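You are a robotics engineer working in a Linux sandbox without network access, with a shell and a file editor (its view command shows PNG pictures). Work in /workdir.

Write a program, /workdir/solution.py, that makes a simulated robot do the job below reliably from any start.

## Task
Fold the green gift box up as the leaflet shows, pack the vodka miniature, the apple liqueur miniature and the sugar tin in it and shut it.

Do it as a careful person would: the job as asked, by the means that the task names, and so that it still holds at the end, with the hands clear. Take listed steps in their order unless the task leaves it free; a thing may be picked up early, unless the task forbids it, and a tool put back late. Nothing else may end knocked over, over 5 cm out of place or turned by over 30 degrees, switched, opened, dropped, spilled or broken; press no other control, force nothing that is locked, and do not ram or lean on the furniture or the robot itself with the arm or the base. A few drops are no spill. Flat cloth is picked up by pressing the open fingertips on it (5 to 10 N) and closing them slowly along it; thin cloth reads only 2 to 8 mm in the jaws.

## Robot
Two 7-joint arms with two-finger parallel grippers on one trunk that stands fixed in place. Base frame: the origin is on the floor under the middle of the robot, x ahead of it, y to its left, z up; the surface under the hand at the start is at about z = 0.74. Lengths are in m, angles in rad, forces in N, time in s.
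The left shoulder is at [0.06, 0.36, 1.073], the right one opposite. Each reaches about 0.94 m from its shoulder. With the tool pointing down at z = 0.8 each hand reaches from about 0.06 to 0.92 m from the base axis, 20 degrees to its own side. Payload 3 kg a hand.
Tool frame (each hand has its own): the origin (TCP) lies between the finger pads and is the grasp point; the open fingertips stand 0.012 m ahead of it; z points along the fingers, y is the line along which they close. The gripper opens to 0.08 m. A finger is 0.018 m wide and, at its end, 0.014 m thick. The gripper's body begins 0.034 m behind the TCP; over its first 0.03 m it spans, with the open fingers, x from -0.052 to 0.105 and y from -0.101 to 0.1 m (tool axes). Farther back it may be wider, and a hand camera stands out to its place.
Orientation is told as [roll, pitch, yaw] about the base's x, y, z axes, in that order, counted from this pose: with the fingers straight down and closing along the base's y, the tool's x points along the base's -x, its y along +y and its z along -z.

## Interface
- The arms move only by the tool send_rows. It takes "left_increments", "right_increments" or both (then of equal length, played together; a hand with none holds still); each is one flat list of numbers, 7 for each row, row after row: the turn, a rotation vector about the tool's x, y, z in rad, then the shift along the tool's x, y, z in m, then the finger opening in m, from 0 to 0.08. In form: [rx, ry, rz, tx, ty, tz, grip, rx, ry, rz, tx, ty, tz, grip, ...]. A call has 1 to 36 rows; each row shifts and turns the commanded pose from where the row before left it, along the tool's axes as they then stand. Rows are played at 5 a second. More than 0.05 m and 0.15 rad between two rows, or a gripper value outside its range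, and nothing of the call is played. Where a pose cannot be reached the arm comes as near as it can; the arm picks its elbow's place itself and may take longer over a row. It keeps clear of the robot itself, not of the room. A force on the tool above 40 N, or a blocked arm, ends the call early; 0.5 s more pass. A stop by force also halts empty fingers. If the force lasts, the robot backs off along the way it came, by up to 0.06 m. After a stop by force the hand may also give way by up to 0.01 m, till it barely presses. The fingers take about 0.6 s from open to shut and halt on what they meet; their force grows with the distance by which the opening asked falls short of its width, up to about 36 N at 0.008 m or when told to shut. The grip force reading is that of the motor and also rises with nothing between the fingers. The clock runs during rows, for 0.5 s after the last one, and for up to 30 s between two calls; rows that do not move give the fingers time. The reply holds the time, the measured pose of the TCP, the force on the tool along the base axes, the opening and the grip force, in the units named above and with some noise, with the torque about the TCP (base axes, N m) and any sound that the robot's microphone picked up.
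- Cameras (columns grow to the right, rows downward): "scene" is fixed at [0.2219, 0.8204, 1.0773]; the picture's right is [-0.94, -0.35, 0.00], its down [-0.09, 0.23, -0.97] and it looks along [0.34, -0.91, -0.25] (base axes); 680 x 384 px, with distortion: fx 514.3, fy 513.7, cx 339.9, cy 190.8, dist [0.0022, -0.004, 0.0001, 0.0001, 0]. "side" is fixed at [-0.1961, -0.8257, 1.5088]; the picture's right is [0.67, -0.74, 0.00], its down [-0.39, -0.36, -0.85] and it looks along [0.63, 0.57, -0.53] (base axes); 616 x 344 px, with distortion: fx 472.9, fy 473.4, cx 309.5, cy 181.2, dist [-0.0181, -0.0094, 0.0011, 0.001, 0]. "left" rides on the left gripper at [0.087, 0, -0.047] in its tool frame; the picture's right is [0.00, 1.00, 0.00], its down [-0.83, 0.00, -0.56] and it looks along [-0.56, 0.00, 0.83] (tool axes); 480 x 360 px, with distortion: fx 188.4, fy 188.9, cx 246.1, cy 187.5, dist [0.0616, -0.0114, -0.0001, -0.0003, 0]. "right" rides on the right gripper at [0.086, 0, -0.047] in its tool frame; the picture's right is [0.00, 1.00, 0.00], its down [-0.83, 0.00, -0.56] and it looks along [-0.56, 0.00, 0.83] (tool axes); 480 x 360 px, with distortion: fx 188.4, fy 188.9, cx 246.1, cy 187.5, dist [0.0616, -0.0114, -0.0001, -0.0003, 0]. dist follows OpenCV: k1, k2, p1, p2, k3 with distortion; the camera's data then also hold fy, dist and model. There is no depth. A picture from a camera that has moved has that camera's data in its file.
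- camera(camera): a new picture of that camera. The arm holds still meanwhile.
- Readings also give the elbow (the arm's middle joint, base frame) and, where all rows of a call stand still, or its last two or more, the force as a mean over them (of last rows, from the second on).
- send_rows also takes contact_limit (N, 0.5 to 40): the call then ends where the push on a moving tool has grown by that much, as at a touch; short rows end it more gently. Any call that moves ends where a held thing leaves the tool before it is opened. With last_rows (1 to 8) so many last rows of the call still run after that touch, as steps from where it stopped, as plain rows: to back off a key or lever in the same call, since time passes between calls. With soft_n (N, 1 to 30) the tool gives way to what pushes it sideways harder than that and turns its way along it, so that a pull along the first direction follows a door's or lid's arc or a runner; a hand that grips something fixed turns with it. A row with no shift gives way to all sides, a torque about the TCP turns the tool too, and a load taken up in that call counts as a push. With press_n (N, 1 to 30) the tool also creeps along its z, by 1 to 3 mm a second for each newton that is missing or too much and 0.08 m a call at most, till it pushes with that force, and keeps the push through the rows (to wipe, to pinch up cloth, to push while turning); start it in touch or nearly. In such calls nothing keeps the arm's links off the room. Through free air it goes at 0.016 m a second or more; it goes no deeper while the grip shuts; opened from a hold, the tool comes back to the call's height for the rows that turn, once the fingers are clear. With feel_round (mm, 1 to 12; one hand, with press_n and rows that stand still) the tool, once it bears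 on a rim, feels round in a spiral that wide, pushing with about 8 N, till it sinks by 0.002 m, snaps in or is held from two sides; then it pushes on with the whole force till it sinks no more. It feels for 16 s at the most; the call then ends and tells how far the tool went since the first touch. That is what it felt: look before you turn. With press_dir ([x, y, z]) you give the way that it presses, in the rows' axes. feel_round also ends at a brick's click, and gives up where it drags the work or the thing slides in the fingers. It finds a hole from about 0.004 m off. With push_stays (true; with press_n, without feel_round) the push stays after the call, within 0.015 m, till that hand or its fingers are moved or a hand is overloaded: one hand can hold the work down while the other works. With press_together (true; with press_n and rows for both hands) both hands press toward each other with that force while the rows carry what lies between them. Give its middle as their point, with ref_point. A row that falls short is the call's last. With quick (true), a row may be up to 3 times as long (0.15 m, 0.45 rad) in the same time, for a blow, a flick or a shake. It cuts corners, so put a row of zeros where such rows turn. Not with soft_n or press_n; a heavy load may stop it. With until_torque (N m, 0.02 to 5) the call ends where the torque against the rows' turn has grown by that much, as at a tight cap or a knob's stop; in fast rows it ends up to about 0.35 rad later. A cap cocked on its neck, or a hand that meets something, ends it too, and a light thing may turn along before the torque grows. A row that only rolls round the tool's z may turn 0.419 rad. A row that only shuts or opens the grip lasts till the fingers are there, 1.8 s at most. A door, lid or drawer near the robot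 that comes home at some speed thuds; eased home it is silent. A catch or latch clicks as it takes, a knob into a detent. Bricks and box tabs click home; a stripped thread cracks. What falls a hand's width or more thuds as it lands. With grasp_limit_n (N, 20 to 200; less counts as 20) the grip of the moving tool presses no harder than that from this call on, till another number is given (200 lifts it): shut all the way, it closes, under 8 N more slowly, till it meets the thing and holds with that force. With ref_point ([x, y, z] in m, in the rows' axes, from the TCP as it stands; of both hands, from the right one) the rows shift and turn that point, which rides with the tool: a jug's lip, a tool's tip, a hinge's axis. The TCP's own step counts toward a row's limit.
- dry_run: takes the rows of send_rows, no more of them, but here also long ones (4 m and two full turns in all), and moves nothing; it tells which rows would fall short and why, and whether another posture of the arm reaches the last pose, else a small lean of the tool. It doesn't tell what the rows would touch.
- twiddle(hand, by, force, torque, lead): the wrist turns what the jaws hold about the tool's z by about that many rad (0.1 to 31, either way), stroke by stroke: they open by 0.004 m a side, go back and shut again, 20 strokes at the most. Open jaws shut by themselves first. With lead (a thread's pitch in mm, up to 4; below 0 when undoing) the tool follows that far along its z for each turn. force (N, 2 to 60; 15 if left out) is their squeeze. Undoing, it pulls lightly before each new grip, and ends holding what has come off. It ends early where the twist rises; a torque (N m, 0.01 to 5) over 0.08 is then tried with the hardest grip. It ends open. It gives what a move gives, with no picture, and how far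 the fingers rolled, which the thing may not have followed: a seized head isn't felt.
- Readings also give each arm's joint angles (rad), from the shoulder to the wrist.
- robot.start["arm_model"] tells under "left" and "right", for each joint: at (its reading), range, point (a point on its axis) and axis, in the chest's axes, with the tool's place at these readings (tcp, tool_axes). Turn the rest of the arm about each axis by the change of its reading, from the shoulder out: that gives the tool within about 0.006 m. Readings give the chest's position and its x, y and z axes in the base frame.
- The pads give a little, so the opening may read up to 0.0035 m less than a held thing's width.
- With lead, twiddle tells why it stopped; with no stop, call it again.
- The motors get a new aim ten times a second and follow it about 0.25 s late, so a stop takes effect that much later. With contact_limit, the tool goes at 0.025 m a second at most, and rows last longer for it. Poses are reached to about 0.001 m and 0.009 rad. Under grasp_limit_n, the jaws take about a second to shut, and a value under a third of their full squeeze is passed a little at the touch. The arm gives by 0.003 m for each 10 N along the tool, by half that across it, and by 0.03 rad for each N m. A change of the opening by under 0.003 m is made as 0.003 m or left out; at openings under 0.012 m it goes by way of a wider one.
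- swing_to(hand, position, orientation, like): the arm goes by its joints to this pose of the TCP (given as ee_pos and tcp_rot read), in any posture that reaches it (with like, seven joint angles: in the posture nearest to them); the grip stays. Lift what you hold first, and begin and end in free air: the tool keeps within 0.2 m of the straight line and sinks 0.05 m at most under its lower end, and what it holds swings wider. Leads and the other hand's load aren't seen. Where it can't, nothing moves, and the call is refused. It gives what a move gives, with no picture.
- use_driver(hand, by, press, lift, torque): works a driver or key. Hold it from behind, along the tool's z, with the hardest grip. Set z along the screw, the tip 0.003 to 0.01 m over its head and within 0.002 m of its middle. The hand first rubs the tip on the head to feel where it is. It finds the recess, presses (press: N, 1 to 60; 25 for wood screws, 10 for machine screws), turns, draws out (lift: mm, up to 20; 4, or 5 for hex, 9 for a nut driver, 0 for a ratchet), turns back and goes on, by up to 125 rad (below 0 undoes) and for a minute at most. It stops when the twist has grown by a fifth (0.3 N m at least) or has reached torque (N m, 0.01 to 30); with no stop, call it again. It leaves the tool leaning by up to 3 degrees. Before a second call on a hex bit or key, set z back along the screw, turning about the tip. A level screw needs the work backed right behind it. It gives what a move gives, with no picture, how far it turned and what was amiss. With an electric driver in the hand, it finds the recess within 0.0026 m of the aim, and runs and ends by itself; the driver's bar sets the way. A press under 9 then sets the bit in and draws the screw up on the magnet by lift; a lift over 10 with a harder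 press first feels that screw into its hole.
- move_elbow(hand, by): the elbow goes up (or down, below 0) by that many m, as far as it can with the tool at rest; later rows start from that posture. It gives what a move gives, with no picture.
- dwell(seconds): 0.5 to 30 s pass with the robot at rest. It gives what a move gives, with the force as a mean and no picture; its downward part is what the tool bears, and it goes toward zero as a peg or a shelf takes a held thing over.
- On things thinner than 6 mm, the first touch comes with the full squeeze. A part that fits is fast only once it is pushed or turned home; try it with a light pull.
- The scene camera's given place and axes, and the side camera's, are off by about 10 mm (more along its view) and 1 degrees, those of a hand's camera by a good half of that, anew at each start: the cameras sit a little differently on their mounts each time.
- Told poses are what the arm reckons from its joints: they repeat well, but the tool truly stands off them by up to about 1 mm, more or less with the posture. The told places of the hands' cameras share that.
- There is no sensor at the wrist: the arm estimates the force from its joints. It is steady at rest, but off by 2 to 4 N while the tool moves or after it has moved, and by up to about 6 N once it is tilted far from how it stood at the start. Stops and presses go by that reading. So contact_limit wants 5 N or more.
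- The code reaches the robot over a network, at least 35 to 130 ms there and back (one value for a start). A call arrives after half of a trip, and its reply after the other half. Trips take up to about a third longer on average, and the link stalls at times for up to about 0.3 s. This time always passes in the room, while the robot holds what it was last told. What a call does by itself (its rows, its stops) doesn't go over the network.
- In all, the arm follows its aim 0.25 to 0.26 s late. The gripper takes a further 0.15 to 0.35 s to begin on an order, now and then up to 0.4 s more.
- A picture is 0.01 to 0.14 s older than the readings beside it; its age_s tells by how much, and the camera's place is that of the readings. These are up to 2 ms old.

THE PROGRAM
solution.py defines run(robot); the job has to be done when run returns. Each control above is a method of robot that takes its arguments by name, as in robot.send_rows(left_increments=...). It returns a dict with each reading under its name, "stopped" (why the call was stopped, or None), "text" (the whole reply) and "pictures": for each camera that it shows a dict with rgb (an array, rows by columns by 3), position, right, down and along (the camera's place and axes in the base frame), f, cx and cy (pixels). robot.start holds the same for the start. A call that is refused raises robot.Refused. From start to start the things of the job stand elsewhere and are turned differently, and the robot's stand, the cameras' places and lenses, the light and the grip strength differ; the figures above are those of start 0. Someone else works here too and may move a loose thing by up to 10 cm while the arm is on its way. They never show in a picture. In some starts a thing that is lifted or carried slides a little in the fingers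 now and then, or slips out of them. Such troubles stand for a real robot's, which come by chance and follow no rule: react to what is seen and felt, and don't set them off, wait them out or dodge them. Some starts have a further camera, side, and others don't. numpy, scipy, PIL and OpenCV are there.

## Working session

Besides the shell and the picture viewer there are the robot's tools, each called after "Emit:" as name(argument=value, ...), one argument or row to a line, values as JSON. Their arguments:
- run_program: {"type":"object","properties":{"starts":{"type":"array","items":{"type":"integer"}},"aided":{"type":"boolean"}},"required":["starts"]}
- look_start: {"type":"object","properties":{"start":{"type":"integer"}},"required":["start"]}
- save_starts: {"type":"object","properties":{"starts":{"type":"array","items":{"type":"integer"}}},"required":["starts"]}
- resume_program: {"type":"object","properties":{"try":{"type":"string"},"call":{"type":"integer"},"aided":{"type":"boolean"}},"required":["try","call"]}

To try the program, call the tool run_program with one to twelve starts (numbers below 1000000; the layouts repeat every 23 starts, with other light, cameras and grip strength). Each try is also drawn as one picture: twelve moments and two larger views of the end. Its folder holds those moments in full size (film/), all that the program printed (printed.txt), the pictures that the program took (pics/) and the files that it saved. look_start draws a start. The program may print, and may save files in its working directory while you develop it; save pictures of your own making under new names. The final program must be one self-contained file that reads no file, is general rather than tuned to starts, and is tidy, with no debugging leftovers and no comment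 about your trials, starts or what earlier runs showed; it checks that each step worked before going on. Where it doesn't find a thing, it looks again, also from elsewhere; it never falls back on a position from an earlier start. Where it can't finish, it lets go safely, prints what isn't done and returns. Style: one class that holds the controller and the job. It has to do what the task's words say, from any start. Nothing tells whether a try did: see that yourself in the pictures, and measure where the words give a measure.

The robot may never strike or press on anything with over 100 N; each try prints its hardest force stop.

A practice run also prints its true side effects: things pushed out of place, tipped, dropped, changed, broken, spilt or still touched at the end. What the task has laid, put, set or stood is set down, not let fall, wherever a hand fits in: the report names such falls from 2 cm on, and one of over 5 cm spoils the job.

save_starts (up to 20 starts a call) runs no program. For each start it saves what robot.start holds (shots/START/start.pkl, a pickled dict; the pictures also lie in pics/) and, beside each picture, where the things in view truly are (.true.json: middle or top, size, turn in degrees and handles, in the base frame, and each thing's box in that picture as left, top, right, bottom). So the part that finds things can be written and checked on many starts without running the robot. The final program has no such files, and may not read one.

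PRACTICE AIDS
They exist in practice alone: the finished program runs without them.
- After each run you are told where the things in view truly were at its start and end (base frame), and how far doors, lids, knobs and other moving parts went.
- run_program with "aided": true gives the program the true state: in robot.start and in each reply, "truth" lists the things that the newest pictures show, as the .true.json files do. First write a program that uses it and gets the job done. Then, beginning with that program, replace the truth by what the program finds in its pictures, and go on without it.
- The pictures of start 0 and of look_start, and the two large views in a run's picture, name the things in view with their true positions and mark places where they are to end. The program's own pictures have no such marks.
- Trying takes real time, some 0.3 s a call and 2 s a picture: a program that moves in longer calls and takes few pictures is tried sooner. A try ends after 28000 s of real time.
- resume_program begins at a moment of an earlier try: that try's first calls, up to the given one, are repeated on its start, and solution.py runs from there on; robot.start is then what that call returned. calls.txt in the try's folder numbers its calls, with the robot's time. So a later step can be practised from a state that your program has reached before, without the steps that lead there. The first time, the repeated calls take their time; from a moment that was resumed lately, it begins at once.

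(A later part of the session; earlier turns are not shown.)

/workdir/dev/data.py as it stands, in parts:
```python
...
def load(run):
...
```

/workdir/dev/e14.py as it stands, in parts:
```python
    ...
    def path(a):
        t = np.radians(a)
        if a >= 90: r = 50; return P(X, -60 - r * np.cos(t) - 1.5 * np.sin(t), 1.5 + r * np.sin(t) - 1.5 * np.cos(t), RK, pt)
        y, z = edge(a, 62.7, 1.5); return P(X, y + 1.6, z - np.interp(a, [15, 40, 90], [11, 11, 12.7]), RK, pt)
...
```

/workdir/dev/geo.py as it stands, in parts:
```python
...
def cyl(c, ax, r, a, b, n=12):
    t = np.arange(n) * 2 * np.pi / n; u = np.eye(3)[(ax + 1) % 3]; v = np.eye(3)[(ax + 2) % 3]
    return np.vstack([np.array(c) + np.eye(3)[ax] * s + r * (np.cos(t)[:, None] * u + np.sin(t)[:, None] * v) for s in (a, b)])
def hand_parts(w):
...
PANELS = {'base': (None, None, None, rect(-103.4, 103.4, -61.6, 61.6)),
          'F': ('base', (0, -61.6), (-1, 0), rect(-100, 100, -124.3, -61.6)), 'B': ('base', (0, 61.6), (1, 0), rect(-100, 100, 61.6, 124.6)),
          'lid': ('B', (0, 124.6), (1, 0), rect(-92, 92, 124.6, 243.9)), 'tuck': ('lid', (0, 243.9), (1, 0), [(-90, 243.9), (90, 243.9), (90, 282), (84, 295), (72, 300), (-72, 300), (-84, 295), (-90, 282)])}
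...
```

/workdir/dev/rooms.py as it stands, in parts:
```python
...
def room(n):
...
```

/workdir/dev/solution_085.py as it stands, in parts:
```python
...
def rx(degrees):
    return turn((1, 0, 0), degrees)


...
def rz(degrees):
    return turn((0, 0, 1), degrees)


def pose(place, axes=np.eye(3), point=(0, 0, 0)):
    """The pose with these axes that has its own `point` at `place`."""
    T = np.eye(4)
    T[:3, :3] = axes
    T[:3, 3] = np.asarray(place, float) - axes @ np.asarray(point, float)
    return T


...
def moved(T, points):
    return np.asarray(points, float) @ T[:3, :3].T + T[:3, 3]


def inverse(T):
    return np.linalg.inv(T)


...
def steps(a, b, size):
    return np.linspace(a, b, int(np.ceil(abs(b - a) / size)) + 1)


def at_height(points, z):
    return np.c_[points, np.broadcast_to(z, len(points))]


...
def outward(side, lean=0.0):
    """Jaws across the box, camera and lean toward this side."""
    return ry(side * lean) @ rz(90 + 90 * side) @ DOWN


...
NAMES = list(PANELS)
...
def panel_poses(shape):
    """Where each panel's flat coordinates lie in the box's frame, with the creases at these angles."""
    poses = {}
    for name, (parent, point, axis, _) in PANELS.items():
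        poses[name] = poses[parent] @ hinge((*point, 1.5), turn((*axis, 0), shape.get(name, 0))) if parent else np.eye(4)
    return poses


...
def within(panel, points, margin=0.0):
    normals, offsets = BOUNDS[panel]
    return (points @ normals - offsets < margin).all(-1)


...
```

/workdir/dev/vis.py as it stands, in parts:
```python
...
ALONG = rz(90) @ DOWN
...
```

View /workdir/v/leaf.png

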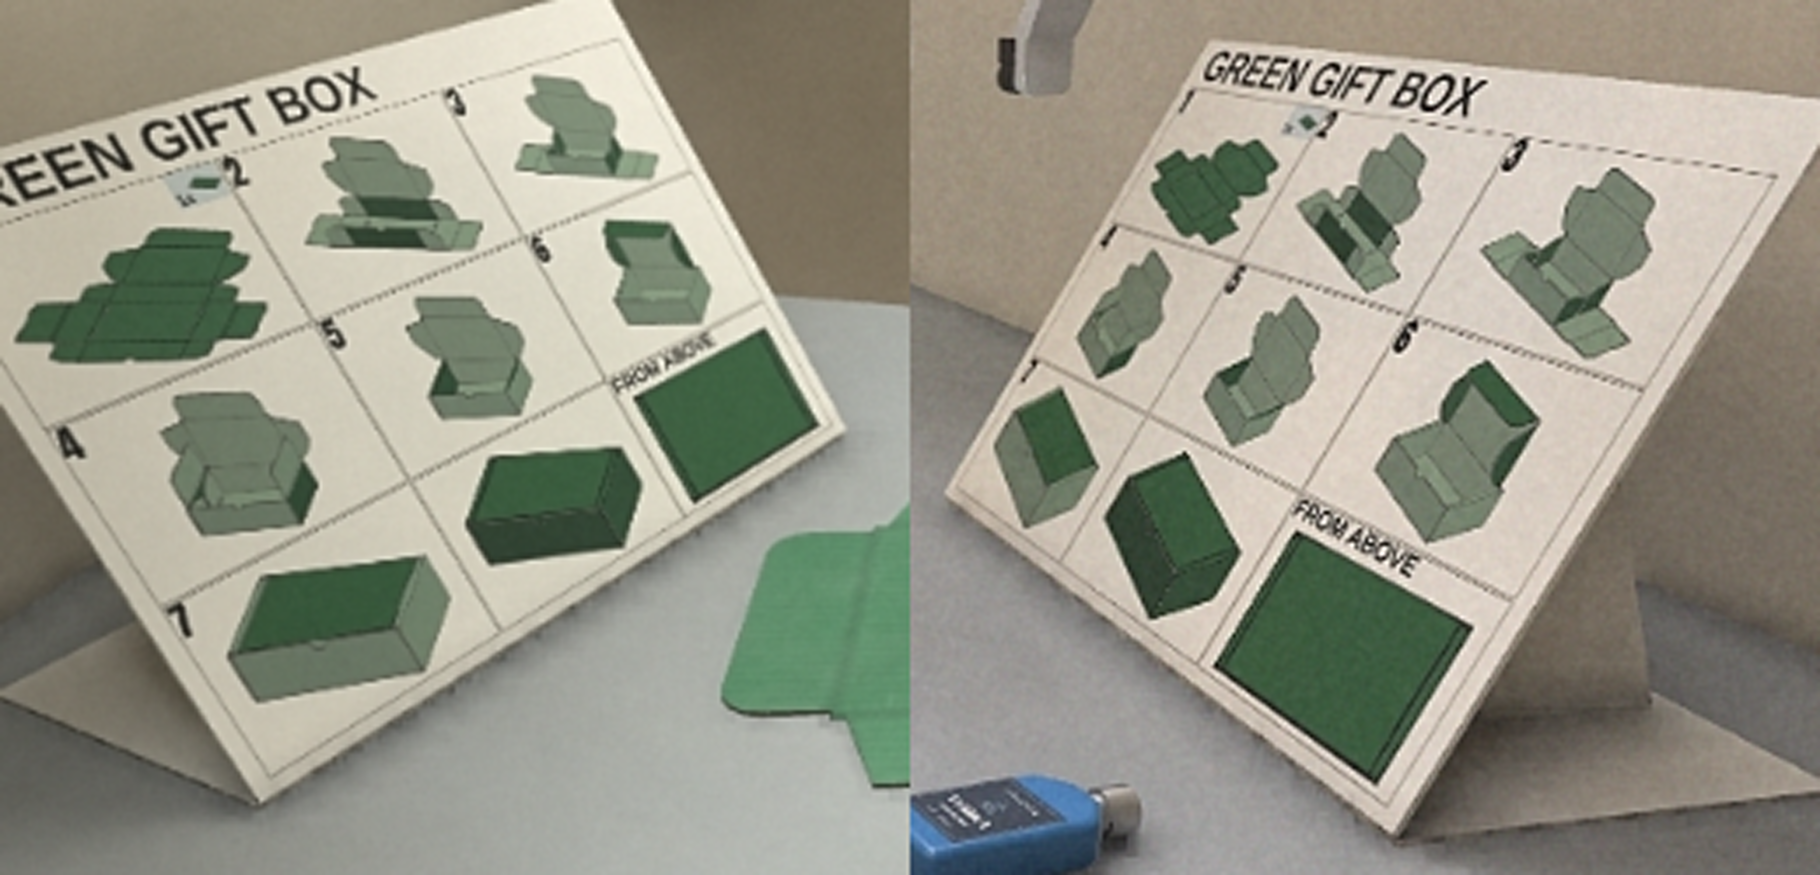

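```bash
cd /workdir && cat dev/geo.py; sed -n 1215,1432p solution.py
```

```text
"""Offline geometry: Panda FK/IK, convex hulls of arm, hand and box, distances."""
import numpy as np, itertools, cv2
from scipy.optimize import nnls
from scipy.spatial import ConvexHull
from scipy.spatial.transform import Rotation as Rot
import sys; sys.path.insert(0, '/workdir/dev')
from lib0 import pose, rx, ry, rz, R0, logR, lerp, shifted, rot_of
DH = [(0, .333, 0), (0, 0, -90), (0, .316, 90), (.0825, 0, 90), (-.0825, .384, -90), (0, 0, 90), (.088, 0, 90)]
LO = np.array([-2.862, -1.728, -2.862, 0.105, -2.862, -0.576, -3.648]); HI = np.array([2.862, 1.728, 2.862, 3.037, 2.862, 3.124, 2.077])
def std(h, r):
    s = 1 if h == 'right' else -1
    return np.array([s * r[0], r[1], s * r[2], -r[3], s * r[4], np.pi - r[5], s * r[6] + np.pi / 4])
_RX = {a: rx(a) for a in (0, 90, -90)}
def frames(h, r):
    T = pose([0.06, 0.36 if h == 'left' else -0.36, 0.74]); out = []
    for (a, d, al), q in zip(DH, std(h, r)):
        c, s = np.cos(q), np.sin(q)
        T = T @ pose(np.array([a, 0, 0]) + _RX[al] @ [0, 0, d], _RX[al] @ np.array([[c, -s, 0], [s, c, 0], [0, 0, 1]])); out.append(T)
    out.append(T @ TOOL)
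    return out
TOOL = pose([0, 0, 0.207], rz(135))
def jac(h, F):
    s = 1 if h == 'right' else -1
    sg = [s, 1, s, -1, s, -1, s]
    z = np.array([F[i][:3, 2] * sg[i] for i in range(7)]); p = np.array([F[i][:3, 3] for i in range(7)])
    return np.vstack([np.cross(z, F[7][:3, 3] - p).T, z.T])
HOME = np.array([0.15, 0.0, 0.1, 2.2, 0, 0.9, 0.25])
def ik(h, T, r=None, n=30):
    r = HOME.copy() if r is None else np.array(r, float)
    for _ in range(n):
        F = frames(h, r); e = np.r_[T[:3, 3] - F[7][:3, 3], logR(T[:3, :3] @ F[7][:3, :3].T)]
        if np.abs(e).max() < 1e-4: break
        J = jac(h, F); free = np.ones(7)
        for _k in range(3):
            Jf = J * free; d = Jf.T @ np.linalg.solve(Jf @ Jf.T + 1e-4 * np.eye(6), e)
            d *= min(1, 0.3 / np.abs(d).max()); bad = ((r + d < LO) | (r + d > HI)) & (free > 0)
            if not bad.any(): break
            free[bad] = 0
        r = np.clip(r + d, LO, HI)
    return r, float(np.linalg.norm(e[:3]) + 0.1 * np.linalg.norm(e[3:]))
def track(h, T, r=None):
    r = HOME.copy() if r is None else r; A = frames(h, r)[7]
    k = int(max(np.linalg.norm(T[:3, 3] - A[:3, 3]) / .04, np.linalg.norm(logR(A[:3, :3].T @ T[:3, :3])) / .15)) + 1
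    for i in range(k): r, e = ik(h, lerp(A, T, (i + 1) / k), r)
    return r, e
def box8(x, y, z): return np.array(list(itertools.product(x, y, z)), float)
def cyl(c, ax, r, a, b, n=12):
    t = np.arange(n) * 2 * np.pi / n; u = np.eye(3)[(ax + 1) % 3]; v = np.eye(3)[(ax + 2) % 3]
    return np.vstack([np.array(c) + np.eye(3)[ax] * s + r * (np.cos(t)[:, None] * u + np.sin(t)[:, None] * v) for s in (a, b)])
def hand_parts(w):
    w = w * 500; P = {}
    for s, nm in ((1, 'f+'), (-1, 'f-')):
        P[nm] = np.vstack([box8([-9, 9], [s * w, s * (w + 14)], [12, -8]), box8([-10.5, 10.5], [s * w, s * (w + 26)], [-30, -42])])
    P['body'] = np.vstack([box8([-19, 19], [-101, 100], [-34]), box8([-27, 27], [-104, 100], [-70]), box8([-31.6, 31.6], [-100, 90], [-100]), box8([-15, 15], [-104, 0], [-122])])
    P['bbox'] = box8([-52, -31], [-20, 20], [-90, -44])
    P['cam'] = box8([-13, 13], [-13, 13], [-13, 13]) @ ry(-34).T + [92, 0, -58]
    P['stick'] = np.vstack([box8([30], [-5, 5], [-90, -100]), box8([90], [-5, 5], [-58, -68])])
    P['l7'] = np.vstack([cyl([0, 0, 0], 2, 44, -100, -155), box8([-34, 34], [88], [-105, -125])])
    return {k: v / 1e3 for k, v in P.items()}
LINK = {3: np.vstack([cyl([0, 0, 0], 2, 55, -50, 110), cyl([-82.5, 0, 0], 1, 55, 80, 124)]),
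        4: [np.vstack([cyl([0, 0, 0], 2, 55, -265, -200), cyl([0, 70, 0], 2, 35, -160, -150)]), np.vstack([cyl([0, 75, 0], 2, 33, -160, -150), cyl([0, 0, 0], 1, 50, 42, 120)])],
        5: np.vstack([cyl([0, 0, 0], 2, 47, -44, 56), cyl([88, 0, 0], 1, 44, -51, 82)])}
FLIP = {'left': -1, 'right': 1}
def tf(T, V): return V @ T[:3, :3].T + T[:3, 3]
def hand_at(T, w): return {k: tf(T, v) for k, v in hand_parts(w).items()}
def arm_parts(h, r, w):
    F = frames(h, r); P = hand_at(F[7], w)
    m = FLIP[h]
    P['l4'] = tf(F[3], LINK[3] * [1, 1, m] / 1e3); P['l5a'] = tf(F[4], LINK[4][0] * [1, m, 1] / 1e3); P['l5b'] = tf(F[4], LINK[4][1] * [1, m, 1] / 1e3); P['l6'] = tf(F[5], LINK[5] * [1, 1, m] / 1e3)
    return P
def dist(A, B):
    c = A.mean(0); M = np.zeros((5, len(A) + len(B)))
    M[:3, :len(A)] = (A - c).T; M[:3, len(A):] = -(B - c).T; M[3, :len(A)] = 30; M[4, len(A):] = 30
    x, res = nnls(M, np.array([0, 0, 0, 30., 30.]), maxiter=2000)
    return res
def nearest(PA, PB, k=1, skip=()):
    out = []
    for a, A in PA.items():
        for b, B in PB.items():
            if (a, b) in skip: continue
            gap = np.linalg.norm(np.maximum(0, np.maximum(A.min(0) - B.max(0), B.min(0) - A.max(0))))
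            out.append((gap, a, b))
    out.sort(); res = []
    for g, a, b in out:
        if len(res) >= k and g > sorted(res)[k - 1][0] / 1e3: break
        res.append((round(dist(PA[a], PB[b]) * 1e3, 1), a, b))
    return sorted(res)[:k]
def mirror(p): return [(-x, y) for x, y in p]
def rect(x0, x1, y0, y1): return [(x0, y0), (x1, y0), (x1, y1), (x0, y1)]
# name: (parent, hinge point, hinge axis, outline)
PANELS = {'base': (None, None, None, rect(-103.4, 103.4, -61.6, 61.6)),
          'F': ('base', (0, -61.6), (-1, 0), rect(-100, 100, -124.3, -61.6)), 'B': ('base', (0, 61.6), (1, 0), rect(-100, 100, 61.6, 124.6)),
          'lid': ('B', (0, 124.6), (1, 0), rect(-92, 92, 124.6, 243.9)), 'tuck': ('lid', (0, 243.9), (1, 0), [(-90, 243.9), (90, 243.9), (90, 282), (84, 295), (72, 300), (-72, 300), (-84, 295), (-90, 282)])}
for s, n in ((1, 'r'), (-1, 'l')):
    m = (lambda p: p) if s > 0 else mirror
    ear = [(100, 65), (157.5, 66), (157.5, 107), (132, 121), (100, 122.5)]
    PANELS[n + 'be'] = ('B', (s * 100, 0), (0, -s), m(ear)); PANELS[n + 'fe'] = ('F', (s * 100, 0), (0, -s), m([(x, -y) for x, y in ear]))
    PANELS[n + 'o'] = ('base', (s * 103.4, 0), (0, -s), m(rect(103.4, 166.3, -63.5, 63.5)))
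    PANELS[n + 't'] = (n + 'o', (s * 166.3, 0), (0, -s), m(rect(166.3, 173.1, -60, 60)))
    PANELS[n + 'i'] = (n + 't', (s * 173.1, 0), (0, -s), m([(173.1, -59.5), (234, -55.5), (234, 55.5), (173.1, 59.5)]))
    PANELS[n + 'w'] = ('lid', (s * 92, 0), (0, -s), m([(92, 126.5), (100, 127), (112, 133.3), (125.3, 146), (146.5, 178), (146.5, 222), (92, 240)]))
def box_frames(B, ang):
    F = {}
    for n, (par, p, a, _) in PANELS.items():
        if par is None: F[n] = B; continue
        R = Rot.from_rotvec(np.array([a[0], a[1], 0.]) * np.radians(ang.get(n, 0))).as_matrix(); p = np.array([p[0], p[1], 1.5]) / 1e3
        F[n] = F[par] @ pose(p - R @ p, R)
    return F
def box_parts(B, ang):
    F = box_frames(B, ang)
    return {n: tf(F[n], np.array([(x, y, z) for x, y in PANELS[n][3] for z in (0, 3)]) / 1e3) for n in PANELS}
def draw(parts, cam, img, colour=None):
    """parts: list of (vertices, colour); cam: function points -> (u, v, depth)."""
    faces = []
    for V, col in parts:
        H = ConvexHull(V, qhull_options='QJ'); u, v, d = cam(V)
        for f, eq in zip(H.simplices, H.equations):
            faces.append((np.c_[u[f], v[f], d[f]], np.array(col) * (0.55 + 0.45 * abs(eq[:3] @ [0.3, 0.45, 0.84]))))
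    Z = np.full(img.shape[:2], 1e9)
    for t, col in faces:
        x0, y0 = np.maximum(np.floor(t[:, :2].min(0)).astype(int), 0); x1, y1 = np.minimum(np.ceil(t[:, :2].max(0)).astype(int) + 1, img.shape[1::-1])
        M = np.c_[t[:, :2], np.ones(3)]
        if x1 <= x0 or y1 <= y0 or abs(np.linalg.det(M)) < 1e-3: continue
        X, Y = np.meshgrid(np.arange(x0, x1), np.arange(y0, y1)); b = np.stack([X, Y, np.ones_like(X)], -1) @ np.linalg.inv(M)
        z = b @ t[:, 2]; m = (b >= -1e-6).all(-1) & (z < Z[y0:y1, x0:x1])
        Z[y0:y1, x0:x1][m] = z[m]; img[y0:y1, x0:x1][m] = col
    return img
def ortho(parts, centre, az, el, scale=1000, size=(420, 420)):
    f = -np.array([np.cos(np.radians(el)) * np.cos(np.radians(az)), np.cos(np.radians(el)) * np.sin(np.radians(az)), np.sin(np.radians(el))])
    r = np.array([-np.sin(np.radians(az)), np.cos(np.radians(az)), 0]); dn = np.cross(f, r)
    return draw(parts, lambda V: ((V - centre) @ r * scale + size[0] / 2, (V - centre) @ dn * scale + size[1] / 2, (V - centre) @ f), np.full((size[1], size[0], 3), 245, np.uint8))

    def card(self):
        poses = placed(self.shape)[RIM_PANEL]
        return np.einsum('nij,nj->ni', poses[:, :3, :2], RIM_POINT) + poses[:, :3, 3]

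    def best_hold(self, name, holds, jaws=64):
        """Of these poses in the gift's frame, the one that keeps clear of everything with the least lean and turn.
        Returns by how much it fails to, the hand and the pose."""
        def rating(hold):
            way = [shift(z=z) @ self.gifts[name] @ hold for z in (0, 35, 70, 160, 310)]
            return max(max(3 * (6 - clearance(T, jaws, obstacles)), strain(hand, T)) for T in way), 6 * np.hypot(*hold[2, :2]) + way[0][0, 0]

        others = [moved(T, GIFTS[other].form.solid) for other, T in self.gifts.items() if other != name]
        obstacles = np.concatenate([self.card(), moved(self.leaflet, TENT), *others])
        hand = 'left' if self.gifts[name][1, 3] > self.shape['y'] else 'right'
        best = min(holds, key=rating)
        return rating(best)[0], hand, best

    def come_over(self, name, holds, jaws=64):
        """Brings a hand high above a gift and the other one out of its way. Returns that hand and its pose on the gift."""
        fault, hand, hold = self.best_hold(name, holds, jaws)
        if fault > 20:
            raise Trouble(f'there is no room for a hand at the {name}')
        idle = 1 if hand == 'left' else -1
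        self.fly(hand_of(idle), pose((500, self.shape['y'] - idle * 420, 0), rz(60 * idle) @ DOWN))
        self.fly(hand, self.gifts[name] @ hold)
        return hand, hold

    def pick(self, name, leaning=False):
        """Takes a gift off the table. Returns the hand and the gift's pose in it."""
        hand, grip = self.come_over(name, grips_on(name, leaning))
        for height in (180, 70, 45, 110, 70):
            expected, target = self.gifts[name], self.gifts[name] @ grip
            above = shift(z=height) @ target
            self.play({hand: [raised(above, self.aim[hand][2, 3]), above]}, {hand: 80})
            seen = self.spot(name, self.views(hand))
            grip = min(grip, hinge(grip[:3, 3], rz(180)) @ grip, key=lambda other: apart(target, self.gifts[name] @ other, 50))
            if apart(target, self.gifts[name] @ grip, 50) > 35:
                raise Trouble(f'the {name} is no longer where it was')
            if seen and height < 120 and apart(expected, self.gifts[name], 50) < 8:
                break
        else:
            raise Trouble(f'the {name} is not clearly seen')
        self.play({hand: [shift(z=z) @ self.gifts[name] @ grip for z in (35, 0)]}, {hand: 64}, speed=80)
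        self.pinch(hand, name, GIFTS[name].form.width)
        self.play({hand: [shift(z=35) @ self.aim[hand]]})
        return hand, inverse(grip)

    def in_hand(self, hand, held):
        """Where the gift lies in the hand now, since it may have slid or tipped between the pads."""
        name = self.holding[hand]
        found = fit_gift(GIFTS[name], self.views(hand), self.shape, self.whites,
                         lambda x, z, pitch: self.measured(hand) @ pose((x, 0, z), ry(pitch)) @ held, [(0, 0, 0)], (2, 2, 4))
        return held if found is None else inverse(self.measured(hand)) @ found

    def set_down(self, hand, held, place, axes, lowest):
        """Lowers the gift until it touches down with its middle over a place, lets go and rises."""
        form = GIFTS[self.holding[hand]].form
        bottom = moved(pose((0, 0, 0), axes) @ held, form.solid)[:, 2].min()
        down = raised(pose(place - (*(axes @ held[:3, 3])[:2], bottom), axes), lowest)
        self.play({hand: [raised(down, self.aim[hand][2, 3]), shift(z=26) @ down]})
        self.check_grip(hand, form.width)
        self.touch_down(hand, down)
        self.let_go(hand, self.width(hand) + 9)
        out = self.aim[hand] @ shift(z=-30)
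        self.play({hand: [out, shift(z=70) @ out]})

    def draw_out(self, name):
        """Slides a gift that lies too near the box for any grip off to the side, under the corner of a fingertip."""
        top = GIFTS[name].form.solid[:, 2].max()
        presses = [pose((6, -6 * s, top - 3.5), outward(1, 20) @ rx(4 * s), (9, 14 * s, 12)) for s in SIDES]
        hand, press = self.come_over(name, [pose((0, 0, 0), rz(yaw)) @ T for T in presses for yaw in range(0, 360, 10)], 0)
        start = inverse(self.box) @ self.gifts[name] @ press
        self.move(hand, shift(z=35) @ start, jaws=0)
        self.touch_down(hand, self.box @ start)
        self.move(hand, shift(x=np.sign(start[0, 3]) * 235 - start[0, 3]) @ self.local(hand), speed=50)
        self.seek(name)

    def put_aside(self, name, keep_off, distance):
        """Lays a gift on the nearest free part of the table that is this far from some points."""
        hand, held = self.pick(name, leaning=True)
        spots = moved(self.table, [(x, y, 0) for x in range(70, 560, 10) for y in range(45, 1200, 10)])
        others = [T[:3, 3] for other, T in self.gifts.items() if other != name]
        axes = rz(-yaw_of(self.aim[hand] @ pose((0, 0, 0), DOWN))) @ self.aim[hand][:3, :3]
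        faults = [least - cKDTree(np.array(points)[:, :2]).query(spots[:, :2])[0]
                  for points, least in ((keep_off, distance), (moved(self.leaflet, TENT), 120), (others, 115))]
        wrists = [spots - 207 * T[:3, 2] - SHOULDERS[hand] for T in (self.aim[hand], axes, DOWN)]
        faults += [np.abs(np.hypot(*wrist.T[:2]) - 510) - 170 for wrist in wrists]
        spot = spots[np.argmin(20 * np.max(faults, axis=0, initial=0) + np.linalg.norm(spots - self.gifts[name][:3, 3], axis=1))]
        self.play({hand: [pose((*spot[:2], self.aim[hand][2, 3]), self.aim[hand][:3, :3])]})
        self.set_down(hand, self.in_hand(hand, held), spot, axes, TABLE + inverse(held)[2, 3])
        self.play({hand: [pose(spot + (0, 0, 125), DOWN)]})
        if not self.spot(name, self.views(hand)):
            raise Trouble(f'the {name} is not where it was laid')

    def in_box(self, name):
        return moved(inverse(self.box) @ self.gifts[name], GIFTS[name].form.solid)

    def packed(self, name):
        return (np.abs(self.in_box(name)[:, :2]) < (102, 68)).all()

    def free_slot(self, name):
        """Which of the three places side by side in the box the other gifts leave most free."""
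        x, y, _ = np.concatenate([self.in_box(other) for other in GIFTS if other != name]).T
        return min(GIFTS[name].slots, key=lambda slot: np.sum((np.abs(x - 50 * slot) < 23) & (np.abs(y) < 60)))

    def pack(self, name):
        self.seek(name)
        self.look()
        if self.packed(name):
            return
        if self.best_hold(name, grips_on(name, True))[0] > 10:
            self.draw_out(name)
        if self.best_hold(name, grips_on(name, False))[0] > 0:
            self.put_aside(name, self.card(), 135)
        hand, held = self.pick(name)
        slot, here = self.free_slot(name), self.local(hand)
        out = np.sign(here[0, 3]) * 275
        detour = [pose((out, here[1, 3], here[2, 3]), here[:3, :3]), pose((out, 0, here[2, 3]), here[:3, :3])]
        self.move(hand, *detour, pose((out, -15, here[2, 3]), ALONG), pose((0.8 * out, -15, 108), ALONG))
        self.look()
        held, axes = self.in_hand(hand, held), self.box[:3, :3] @ ry(-12 * slot) @ ALONG
        self.set_down(hand, held, moved(self.box, (50 * slot, 3 * abs(slot), 4)), axes, TABLE + (26 if slot else 36))
        self.move(hand, pose((50 * slot, -15, 150), ALONG), jaws=80)
        if not self.spot(name, self.views(hand), 3) or not self.packed(name):
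            raise Trouble(f'the {name} is not seen in the box')

    # ------------------------------------------------------------------ shutting

    def tuck_grip(self, side, out=0.0, **angles):
        return self.panel('tuck', **angles) @ pose((side * 30, 286 + out, 1.5), rx(-90) @ outward(side))

    def hold_tuck(self, side):
        hand = hand_of(side)
        self.come_in(side, self.tuck_grip(side, 75), jaws=50)
        if self.look() > 12:
            raise Trouble('the box is no longer where it was')
        self.move(hand, self.tuck_grip(side, 50), self.tuck_grip(side))
        self.pinch(hand, 'tuck flap')

    def overbend_wing(self, side, target):
        def at(angle):
            place = self.panel(hand + ' wing', **{hand + ' wing': angle}) @ shift(side * 128, 192)
            return pose(place[:3, 3] - place[:3, 2] * (np.abs(place[:3, 2] @ axes[:, :2]) @ (9, 14)), axes, (0, 0, 12))

        hand, axes = hand_of(side), rz(-side * 15) @ ry(side * 60) @ ALONG
        self.come_in(side, shift(x=side * 70, z=40) @ at(-25), jaws=0)
        self.move(hand, shift(x=side * 45) @ at(-25), at(-25))
        self.move(hand, *[at(a) for a in steps(-15, target, 12)], speed=90)
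        self.wait(7)
        self.move(hand, *[at(a) for a in steps(140, 65, 18)], shift(x=side * 110, z=60) @ at(65))

    def fold_wing(self, side):
        wing, holder = hand_of(side) + ' wing', hand_of(-side)
        self.watch(wing, 'lid')
        self.hold_tuck(-side)
        self.crease(wing, 76, 91, partial(self.overbend_wing, side))
        self.let_go(holder, 40, 70)

    def hold_wall(self):
        down = pose((-105, 0, 66), outward(-1, 38), (-3, 0, 12))
        self.move('left', shift(x=-40, z=40) @ down, shift(x=-10, z=15) @ down, shift(z=4) @ down, jaws=70)
        self.move('left', shift(z=-7) @ down, speed=15)

    def leave_wall(self):
        self.move('left', self.local('left') @ shift(z=-60), watching(-1))

    def overbend_tuck(self, target):
        """Bends the tuck flap in the jaws. The lid leans back meanwhile, so that the hand clears the front wall."""
        def at(angle, out=0.0):
            return self.tuck_grip(1, out, lid=np.interp(angle, (65, 100), (self.angle('lid'), -10)), tuck=min(angle, 100))

        self.hold_tuck(1)
        self.hold_wall()
        self.move('right', *[at(a) for a in steps(self.angle('tuck'), target, 8)], speed=120)
        self.wait(7)
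        self.move('right', *[at(a) for a in steps(target - 8, 58, 8)])
        self.let_go('right', 40)
        self.move('right', at(58, 50), shift(z=60) @ at(30, 50))
        self.leave_wall()

    def open_lid(self):
        """Pushes a lid that has sprung back upright again, by the edge of its tuck flap."""
        def at(lid):
            return pose(moved(self.panel('tuck', lid=lid), (20, 300, 1.5)), rx(15) @ outward(1), (0, -14, 0))

        first = shift(y=-18) @ at(self.angle('lid'))
        self.hold_wall()
        self.move('right', shift(x=200, z=50) @ first, shift(z=50) @ first, first, jaws=0)
        self.move('right', *[at(a) for a in steps(self.angle('lid'), -14, 8)], speed=60)
        self.wait(7)
        self.move('right', shift(y=-30) @ at(-14), shift(y=-30, z=60) @ at(-14))
        self.leave_wall()
        self.shape['lid'] = 0
        self.watch('lid', 'tuck')
        if self.angle('lid') > 20:
            raise Trouble('the lid does not stand open')

    def on_lid(self, lid, tilt, width, reach=49.0):
        """The rear fingertip on the lid this far from its crease, and the hand tilted forward from square to it."""
        return self.panel('lid', lid=lid) @ pose((0, 124.6 + reach, 0), rx(180 + tilt) @ outward(1), (0, -width / 2, 12))

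    def tuck_in(self):
        """Takes the lid down by its corner, wedged between the fingertips, and steers the tuck flap in behind the front wall."""
        def wedge(lid):
            tuck = 111 - (111 - self.angle('tuck')) * np.interp(lid, (self.angle('lid'), 56), (1, 0)) ** 1.5
            front = moved(self.panel('tuck', lid=lid, tuck=tuck), (0, 287, 0))
            depth = moved(inverse(self.panel('lid', lid=lid)), front)[2] - 1
            tilt = np.degrees(np.arcsin(depth / 70)) + self.angle('back') + lid - 180
            return pose(front, rx(max(tilt, -20)) @ outward(1), (0, 35, 12))

        self.hold_wall()
        self.move('right', raised(self.local('right'), 270), shift(z=45) @ wedge(self.angle('lid')), jaws=70)
        if self.look() > 12:
            raise Trouble('the box is no longer where it was')
        entered = 157 - self.angle('back')
        self.move('right', *[wedge(a) for a in steps(self.angle('lid'), entered, 5)], speed=70)
        self.shape.update({'lid': 40, 'tuck': 62})
```

```bash
cd /workdir
cat > dev/room.py <<'E'
"""Clearance between hand and card for searching strokes (mm, box frame)."""
import sys, itertools, numpy as np
sys.path.insert(0, '/workdir/dev')
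import geo
from scipy.spatial import ConvexHull
from solution_085 import *
def parts(w):
    out = {}
    for k, V in geo.hand_parts(w / 1e3).items():
        V = V * 1e3; eq = np.unique(ConvexHull(V).equations.round(4), axis=0); out[k] = (V, eq)
    V = geo.cyl([0, 0, 0], 2, 50, -150, -260); out['l6'] = (V, np.unique(ConvexHull(V).equations.round(4), axis=0))
    return out
GRID = {}
for i, n in enumerate(NAMES):
    c = np.array(PANELS[n][3]); g = np.array([(x, y) for x in steps(c[:, 0].min(), c[:, 0].max(), 11) for y in steps(c[:, 1].min(), c[:, 1].max(), 11)])
    rim = np.concatenate([np.linspace(a, b, int(np.linalg.norm(b - a) / 5) + 2) for a, b in zip(c, np.roll(c, -1, 0))])
    GRID[n] = at_height(np.r_[g[within(i, g)], rim], 1.5)
def cloud(shape, names):
    P = panel_poses(shape); return np.concatenate([moved(P[n], GRID[n]) for n in names])
def gap(T, H, pts, skip=(), floor=3):
    loc = moved(inverse(T), pts); res = []
    for k, (V, eq) in H.items():
        if k in skip: continue
        res.append((float((loc @ eq[:, :3].T + eq[:, 3]).max(1).min()) - 1.5, k))
        if floor is not None: res.append((float(moved(T, V)[:, 2].min()) - floor, k + '/floor'))
    return min(res)
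def touch(R, H, point, normal, fingers):
    """Pose whose fingertip corner farthest along normal lies at point; and how far the rest of the fingers stays behind that plane."""
    V = np.concatenate([H[f][0] for f in fingers]); tips = V[V[:, 2] > 11]
    d = tips @ R.T @ normal
    return pose(point, R, tips[d.argmax()])
E
cat > dev/s1.py <<'E'
from room import *
import multiprocessing as mp
def ear_best(job):
    B, w, fingers, r, a = job; H = parts(w)
    shape = {'front': 91, 'back': B, 'right back ear': a}
    P = panel_poses(shape)['right back ear']
    others = cloud(shape, ['back', 'lid', 'tuck', 'right wing', 'front', 'right front ear']); others = others[others[:, 0] > -60]
    ear = cloud(shape, ['right back ear']); top = ear[GRID['right back ear'][:, 1] > 61.6 + r + 18]; res = []
    for yaw, lean, roll in itertools.product(range(-90, 91, 15), range(0, 61, 10), (-30, -15, 0, 15, 30)):
        T = touch(rz(yaw) @ rx(roll) @ outward(1, lean), H, moved(P, (143, 61.6 + r, 0)), P[:3, 2], fingers)
        g = min(gap(T, H, others), gap(T, H, ear, ('f+', 'f-'), None))
        if gap(T, H, top, [k for k in H if k[0] != 'f'], None)[0] < -1: continue
        res.append((round(g[0], 1), g[1], yaw, lean, roll))
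    return job, sorted(res)[::-1][:3]
def wall_best(job):
    B, w, fingers = job; H = parts(w); shape = {'front': 91, 'back': B}
    P = panel_poses(shape)['back']; res = []
    others = cloud(shape, ['lid', 'tuck', 'right wing', 'front', 'right front ear']); wall = cloud(shape, ['back', 'right back ear'])
    for yaw, lean, roll in itertools.product(range(-30, 136, 15), range(0, 71, 7), range(-60, 46, 10)):
        T = touch(rz(yaw) @ rx(roll) @ outward(1, lean), H, moved(P, (85, 61.6 + 66, 0)), P[:3, 2], fingers)
        g = gap(T, H, np.r_[others, wall], ('f+', 'f-'))
        res.append((round(g[0], 1), g[1], yaw, lean, roll))
    return job, sorted(res)[::-1][:3]
if __name__ == '__main__':
    with mp.Pool() as p:
        for j, r in p.map(wall_best, [(B, w, f) for B in (45, 55, 65, 75) for w, f in ((0, ('f+', 'f-')), (80, ('f+', 'f-')))]): print('wall', j[:2], r)
        for j, r in p.map(ear_best, [(90, 0, ('f+', 'f-'), r, a) for r in (20, 35) for a in (-10, 20, 45, 70, 90, 110, 130, 148)]): print('ear', j[3:], r)
E
nproc; cd dev && time OMP_NUM_THREADS=1 python3 s1.py
```

```text
2
wall (45, 0) [(24.1, 'body/floor', 15, 0, 40), (24.1, 'body/floor', 0, 0, 40), (24.1, 'body/floor', -15, 0, 40)]
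wall (45, 80) [(39.8, 'body/floor', -30, 21, 40), (35.6, 'body/floor', -30, 28, 40), (34.4, 'body', -30, 14, 40)]
wall (55, 0) [(19.7, 'body', -30, 21, 40), (14.8, 'body', -15, 14, 40), (14.8, 'body', -30, 14, 40)]
wall (55, 80) [(23.0, 'body', -30, 28, 40), (20.7, 'body', -30, 35, 40), (19.7, 'body', -30, 21, 40)]
wall (65, 0) [(7.7, 'body', -30, 28, 40), (5.5, 'body', -30, 35, 40), (4.6, 'body', -30, 21, 40)]
wall (65, 80) [(7.7, 'body', -30, 28, 40), (5.5, 'body', -30, 35, 40), (4.6, 'body', -30, 21, 40)]
wall (75, 0) [(3.6, 'bbox', 90, 56, 0), (3.5, 'body/floor', 75, 63, 40), (2.9, 'bbox', 75, 56, 0)]
wall (75, 80) [(10.8, 'bbox', 75, 70, 40), (10.6, 'bbox', 105, 70, -40), (8.2, 'bbox', 105, 56, -10)]
ear (20, -10) [(6.7, 'body', 15, 30, -15), (5.3, 'bbox', 30, 20, -15), (4.6, 'body/floor', 90, 20, 30)]
ear (20, 20) [(2.6, 'f+/floor', 75, 30, 15), (1.3, 'bbox', -15, 30, -15), (0.1, 'bbox', 0, 30, -15)]
ear (20, 45) [(4.3, 'body', 15, 30, 15), (2.6, 'f-/floor', -30, 30, -15), (0.3, 'bbox', -15, 30, -15)]
ear (20, 70) [(5.3, 'f-/floor', -60, 20, -15), (2.6, 'f-/floor', -60, 30, -15), (1.8, 'bbox', -30, 30, -15)]
ear (20, 90) [(5.3, 'f-/floor', -75, 20, -15), (4.5, 'bbox', -60, 20, -15), (2.7, 'bbox', -75, 10, -15)]
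ear (20, 110) [(5.7, 'bbox', -90, 10, -15), (5.3, 'f-/floor', -90, 20, -15), (5.2, 'cam', -75, 20, -15)]
ear (20, 130) [(9.4, 'stick', -90, 30, 0), (7.5, 'cam', -90, 20, 0), (5.3, 'f-/floor', -90, 20, -15)]
ear (20, 148) [(1.3, 'stick', -90, 30, 15), (1.1, 'bbox', -90, 20, 0), (1.0, 'stick', -90, 30, 0)]
ear (35, -10) [(11.2, 'cam/floor', 15, 40, -15), (11.2, 'cam/floor', 0, 40, -15), (11.0, 'body', -15, 40, -15)]
ear (35, 20) [(10.0, 'body', 15, 30, 30), (7.8, 'body', 30, 30, 30), (6.5, 'body', 45, 30, 30)]
ear (35, 45) [(8.4, 'bbox', -60, 20, -30), (7.3, 'cam/floor', 15, 40, 15), (6.6, 'body', -90, 10, -30)]
ear (35, 70) [(11.9, 'bbox', -60, 30, -15), (7.2, 'bbox', -90, 10, -30), (6.8, 'cam', -90, 40, -15)]
ear (35, 90) [(18.0, 'cam', -90, 30, 0), (15.9, 'bbox', -90, 20, 15), (15.6, 'bbox', -90, 20, 0)]
ear (35, 110) [(16.4, 'cam', -90, 30, 0), (16.3, 'cam', -90, 30, -15), (14.2, 'bbox', -90, 20, 15)]
ear (35, 130) [(11.4, 'cam', -90, 30, -15), (11.3, 'cam', -90, 30, 0), (10.3, 'body', -90, 30, 15)]
ear (35, 148) [(5.5, 'stick', -90, 40, 0), (4.1, 'cam', -90, 30, 0), (3.9, 'cam', -90, 30, -15)]
real	0m6.137s
user	0m11.166s
sys	0m0.126s
```

```bash
cd /workdir
cat > dev/s2.py <<'E'
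from room import *
import multiprocessing as mp
def ear_all(job):
    B, w, r, a = job; H = parts(w)
    shape = {'front': 91, 'back': B, 'right back ear': a}
    P = panel_poses(shape)['right back ear']
    others = cloud(shape, ['back', 'lid', 'tuck', 'right wing', 'front', 'right front ear']); others = others[others[:, 0] > -60]
    ear = cloud(shape, ['right back ear']); res = {}
    for o in OR:
        yaw, lean, roll = o
        T = touch(rz(yaw) @ rx(roll) @ outward(1, lean), H, moved(P, (146, 61.6 + r, 0)), P[:3, 2], ('f+', 'f-'))
        res[o] = min(gap(T, H, others), gap(T, H, ear, ('f+', 'f-'), None))
    return res
OR = list(itertools.product(range(-60, 31, 15), range(10, 51, 8), (-15, 0, 8, 15, 22, 30)))
A = (-5, 15, 35, 55, 75, 95, 115, 135, 148)
if __name__ == '__main__':
    with mp.Pool() as p:
        for B in (40, 50, 58):
            for r in (25, 35):
                R = p.map(ear_all, [(B, 0, r, a) for a in A])
                best = sorted(OR, key=lambda o: -min(x[o][0] for x in R))[:2]
                for o in best: print(B, r, o, [f'{x[o][0]:.0f}{x[o][1][:2]}{"_" * ("/" in x[o][1])}' for x in R])
                print('   each', [(o := max(x, key=x.get), round(x[o][0])) for x in R])
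E
cd dev && time OMP_NUM_THREADS=1 python3 s2.py; cd ..; ls runs/*/after_2.pkl | tail -20; cmp dev/main.py dev/main_v8.py; cmp dev/vis.py dev/vis_v8.py; cat dev/dry.py
```

```text
40 25 (-60, 10, 15) ['10f+_', '22bb', '23f+', '24bo', '23ca', '20ca', '17ca', '16ca', '15f-']
40 25 (-45, 10, 15) ['10f+_', '22f+', '17bo', '16bo', '15bo', '14bo', '14bo', '17bo', '13f-']
   each [((-60, 10, 15), 10), ((-60, 18, 8), 23), ((-60, 18, 0), 28), ((-60, 10, 8), 26), ((-45, 34, -15), 26), ((-60, 10, -15), 25), ((-45, 18, 0), 21), ((-45, 10, 8), 18), ((-60, 10, 15), 15)]
40 35 (-45, 10, 22) ['17f+_', '22f+', '18bo', '18bo', '17bo', '16bo', '16bo', '18bo', '16f+']
40 35 (-60, 18, 8) ['16bb', '25f+', '30f+', '31bo', '25ca', '21ca', '16ca', '15ca', '14ca']
   each [((-60, 18, 15), 17), ((-60, 26, 0), 27), ((-60, 18, 8), 30), ((-60, 18, 8), 31), ((-45, 34, -15), 31), ((-60, 10, 0), 29), ((-60, 10, 8), 26), ((-60, 10, 22), 21), ((-60, 10, 22), 18)]
50 25 (-60, 10, 22) ['5bb', '14bb', '23f+', '13bo', '12bo', '12bo', '11ca', '10ca', '11ca']
50 25 (-45, 10, 15) ['5bb', '13bb', '13bo', '11bo', '9bo', '7bo', '8bo', '12bo', '12f-']
   each [((-60, 26, 22), 14), ((-60, 26, 8), 24), ((-60, 26, -15), 24), ((-60, 10, 8), 24), ((-45, 26, -15), 24), ((-45, 10, 0), 22), ((-45, 26, -15), 17), ((-60, 10, 0), 16), ((-60, 10, -15), 13)]
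50 35 (-45, 18, 15) ['9bb', '19bb', '17bo', '12bo', '12bo', '10bo', '11bo', '13bo', '12f-']
50 35 (-60, 18, 22) ['12bb', '23bb', '16bo', '14bo', '13bo', '13bo', '9ca', '9ca', '9ca']
   each [((-45, 26, 22), 21), ((-60, 34, 0), 27), ((-60, 26, 0), 28), ((-60, 10, 8), 30), ((-45, 34, -15), 30), ((-45, 10, 0), 25), ((-60, 10, 0), 22), ((-60, 10, 15), 19), ((-60, 10, 22), 16)]
58 25 (-60, 18, 15) ['1bb', '10bb', '20bb', '9bo', '7bo', '6bo', '2ca', '0ca', '1ca']
58 25 (-45, 26, -15) ['-1bb', '7bb', '18f-_', '22bb', '23bb', '20ca', '14ca', '-1ca', '1ca']
   each [((-30, 26, 22), 16), ((-60, 34, 0), 20), ((-60, 34, 0), 22), ((-60, 18, -15), 22), ((-45, 26, -15), 23), ((-60, 10, 0), 20), ((-45, 18, -15), 16), ((-60, 10, 0), 11), ((-60, 10, 8), 11)]
58 35 (-60, 18, 22) ['5bb', '14bb', '22f+', '9bo', '7bo', '7bo', '5ca', '6ca', '6ca']
58 35 (-45, 34, 0) ['7bb', '15bb', '15bo', '11bo', '9bo', '10bo', '9bo', '10bo', '2ca']
   each [((-60, 34, 22), 18), ((-60, 34, 8), 23), ((-60, 34, -15), 24), ((-45, 34, -15), 25), ((-45, 34, -15), 25), ((-60, 10, 0), 23), ((-60, 10, 0), 17), ((-60, 10, 8), 17), ((-60, 10, 22), 14)]
runs/070_start7/after_2.pkl
runs/074_start100/after_2.pkl
runs/074_start101/after_2.pkl
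runs/074_start102/after_2.pkl
runs/074_start103/after_2.pkl
runs/074_start104/after_2.pkl
runs/074_start105/after_2.pkl
runs/074_start106/after_2.pkl
runs/074_start107/after_2.pkl
runs/075_start108/after_2.pkl
runs/075_start110/after_2.pkl
runs/075_start111/after_2.pkl
runs/075_start119/after_2.pkl
runs/075_start122/after_2.pkl
runs/075_start124/after_2.pkl
runs/075_start126/after_2.pkl
runs/080_start201/after_2.pkl
runs/080_start216/after_2.pkl
runs/080_start218/after_2.pkl
runs/080_start219/after_2.pkl
"""Kinematic dry run of vis.py + main.py with ideal vision: reach errors, arm-arm and arm-box distances."""
import re, sys, os, traceback, types; sys.path.insert(0,'/workdir/dev')
import numpy as np, fake, geo, rooms
m=types.ModuleType('m'); exec(open('/workdir/dev/vis.py').read()+open('/workdir/dev/main.py').read(),m.__dict__)
m.K=float(os.environ.get('K',1))
class Dry(m.GiftBox):
    def call(s,control,**a):
        k=len(s.robot.log); r=super().call(control,**a); s.clicks+=1
        w='/'.join([f.name for f in traceback.extract_stack() if f.name in m.GiftBox.__dict__ and f.name not in ('run','attempt','call','send','play','move')][-3:])
        if s.leaflet is not None:
            for h in m.HANDS:
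                c=m.clearance(s.aim[h],s.jaws[h],m.moved(s.leaflet,m.TENT))
                if c<10: s.robot.log.append(f'leaflet {h} {c:.0f}')
        s.robot.log[k:]=[w+' '+l for l in s.robot.log[k:]]; return r
    def views(s,*h): return []
    def look(s,*c,views=None): return 0
    def spot(s,*a): return True
    def in_hand(s,hand,held): return held
    def pinch(s,hand,name,t=3): s.move(hand,jaws=t); s.holding[hand]=name
    def survey(s):
        r=rooms.room(s.n); s.shape,s.table,s.leaflet,s.gifts=dict(r['shape']),r['table'],r['leaflet'],dict(r['gifts']); s.overview(); s.overview(1)
    def pry_front(s): super().pry_front(); s.shape['front']=28
    def set_down(s,hand,held,place,axes,lowest):
        name=s.holding[hand]; super().set_down(hand,held,place,axes,lowest); s.gifts[name]=m.on_table(*place[:2],m.yaw_of(m.pose((0,0,0),axes)@held))
    def pick(s,name,leaning=False):
        f,h,g=s.best_hold(name,m.grips_on(name,leaning))
        if f>0 or leaning: s.robot.log.append(f'pick {name} leaning={leaning} fault {f:.0f} tilt {np.degrees(np.arccos(-g[2,2])):.0f}')
        return super().pick(name,leaning)
for n in sys.argv[1:] if __name__=="__main__" else []:
    f=fake.Fake(int(n)); d=Dry(f); d.n=int(n); d.run(); print(n,'calls',f.n,'t %.0f'%f.t,np.round([d.shape[k] for k in m.PLACE]),end='')
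    seen={}
    for l in f.log:
        if ('roll_side' in l or 'latch_side' in l) and 'err 0' in l and "body', 'b" in l: continue
        k=l.split()[0].split('/')[-1]; g=re.search(r'err (\d+) near \((?:np.float64\()?([\d.]+).*low \(([-\d.]+)',l)
        if g: a=seen.setdefault(k,[0,99,99]); a[:]=max(a[0],int(g[1])),min(a[1],int(float(g[2]))),min(a[2],int(float(g[3])))
        else: seen[(k+' ' if 'body' in l else '')+l.split(' ',1)[1][:50].replace('body ','')]=''
    print('   ',*[f'{k}{v}' for k,v in seen.items()])
real	0m5.031s
user	0m8.566s
sys	0m0.085s
```

```bash
cd /workdir; python3 - <<'E'
import pickle,glob,numpy as np
for f in sorted(glob.glob('runs/0[78]*/after_2.pkl'))[-18:]:
    s=pickle.load(open(f,'rb')); print(f.split('/')[1], s['n'], bool(s['truth']), [round(s['shape'][k]) for k in ('x','y','yaw','front')])
s=pickle.load(open('runs/074_start100/after_2.pkl','rb')); print(s['truth']['left lid wing']); print(s['truth']['green gift box'])
E
grep -h "LOOK" runs/074_start100/log.txt | sed -n 4,24p | cut -c1-170
```

```text
074_start101 52 True [440, 101, -91, 89]
074_start102 81 True [466, 109, -91, 88]
074_start103 52 True [400, 200, -93, 88]
074_start104 51 True [463, 28, -91, 88]
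074_start105 51 True [531, 27, -85, 88]
074_start106 59 True [466, 9, -90, 89]
074_start107 51 True [478, 108, -91, 89]
075_start108 53 True [468, 101, -90, 88]
075_start110 52 True [509, 58, -90, 88]
075_start111 77 True [453, 145, -94, 88]
075_start119 53 True [454, 141, -92, 88]
075_start122 53 True [477, 94, -93, 88]
075_start124 53 True [449, 105, -95, 88]
075_start126 53 True [407, 209, -92, 89]
080_start201 67 True [423, 105, -86, 95]
080_start216 52 True [446, 111, -91, 89]
080_start218 53 True [405, 199, -93, 88]
080_start219 51 True [461, 28, -91, 89]
{'name': 'green gift box left lid wing', 'centre': [0.637, 0.153, 0.742], 'handles': [[0.651, 0.175, 0.742]], 'moves': 'turns', 'axis': [1.0, -0.03, 0.0], 'pivot': [0.634, 0.13, 0.742], 'now': 0.3, 'shut_open': [90.0, 0.0], 'at': 44}
{'name': 'green gift box', 'centre': [0.45, 0.042, 0.742], 'size': [0.206, 0.123, 0.003], 'yaw': -91.0, 'tilt': 0, 'foot_top_z': [0.74, 0.743], 'at': 52}
#44 LOOK raise_front/look 0.78 0.5s d=[ 0.  -0.9  0.1]
#52 LOOK raise_front/crease/look 0.81 1.3s d=[ 0.3 -0.5  0. ] F=88.4+0.3 lfe=-13.9-0.1 rfe=-13.9+0.1
#60 LOOK fold_ears/watch/look 0.82 0.9s d=[ 0.3 -0.4  0. ] rfe=-13.9+0.2 rbe=0.0-0.2
#64 LOOK hold_front/hover/look 0.80 0.1s d=[ 0.4 -0.4  0. ]
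#68 LOOK fold_ears/look 0.82 0.1s d=[ 0.4  0.1 -0. ]
#76 LOOK fold_ears/crease/look 0.82 0.4s d=[0.7 0.2 0.1]
#82 LOOK fold_ears/crease/look 0.85 0.5s d=[ 0.8  0.3 -0. ] rfe=85.9-0.8
#90 LOOK fold_ears/start_side/look 0.84 0.8s d=[-0.1  0.2 -0.1] ro=27.5-0.4 rt=5.5+3.6 ri=3.5-3.5
#100 LOOK fold_ears/watch/look 0.83 0.9s d=[-0.2 -0.3 -0. ] lfe=-13.9-0.3 lbe=0.5-0.8 rt=5.5+4.0 ri=3.5-3.5
#104 LOOK hold_front/hover/look 0.78 0.1s d=[-0.1 -0.4 -0. ] rt=5.5+5.3 ri=3.5-3.5
#108 LOOK fold_ears/look 0.76 0.1s d=[ 0.2 -0.4  0. ] rt=5.5+5.3 ri=3.5-3.5
#116 LOOK fold_ears/crease/look 0.75 0.5s d=[ 0.2 -0.6 -0. ] rt=5.5+5.3 ri=3.5-3.5
#122 LOOK fold_ears/crease/look 0.84 0.5s d=[ 0.4 -0.3  0. ] lfe=86.3+0.8 rt=5.5+5.3 ri=3.5-3.5
#132 LOOK close_right_side/watch/look 0.84 4.9s d=[ 0.1 -0.4 -0.1] rbe=85.6+2.5 ro=27.3-0.8 rt=5.5+3.8 ri=3.5-2.9
#136 LOOK hold_front/hover/look 0.84 0.1s d=[ 0.3 -0.4  0. ] rt=5.5+4.4
#140 LOOK close_right_side/look 0.83 0.1s d=[ 0.5 -0.3  0. ] rt=5.5+4.4
#152 LOOK close_right_side/raise_back/look 0.82 0.5s d=[-0.1 -0.2  0.2] B=26.0+0.3 rt=5.5+4.4
#159 LOOK close_right_side/raise_back/look 0.83 0.4s d=[ 0.7 -0.6  0. ] B=87.8-0.1 rt=5.5+4.0 ri=3.5-2.9
#182 LOOK close_left_side/watch/look 0.88 1.8s d=[-0.5  0.1 -0.2] lbe=78.7+4.8 lo=0.5-2.3 lt=-0.2+1.9 li=-0.3+2.8 rt=85.4-3.4 ri=94.0+4.0
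#186 LOOK hold_front/hover/look 0.87 0.1s d=[0.3 0.2 0.2] li=-0.3+3.2 rt=85.4-3.4 ri=94.0+4.0
#190 LOOK close_left_side/look 0.87 0.1s d=[-0.   0.2  0.3] li=-0.3+3.1 rt=85.4-3.4 ri=94.0+4.0<stdin>:3: DeprecationWarning: Pickle, copy, and deepcopy support will be removed from itertools in Python 3.14.
<stdin>:4: DeprecationWarning: Pickle, copy, and deepcopy support will be removed from itertools in Python 3.14.
```

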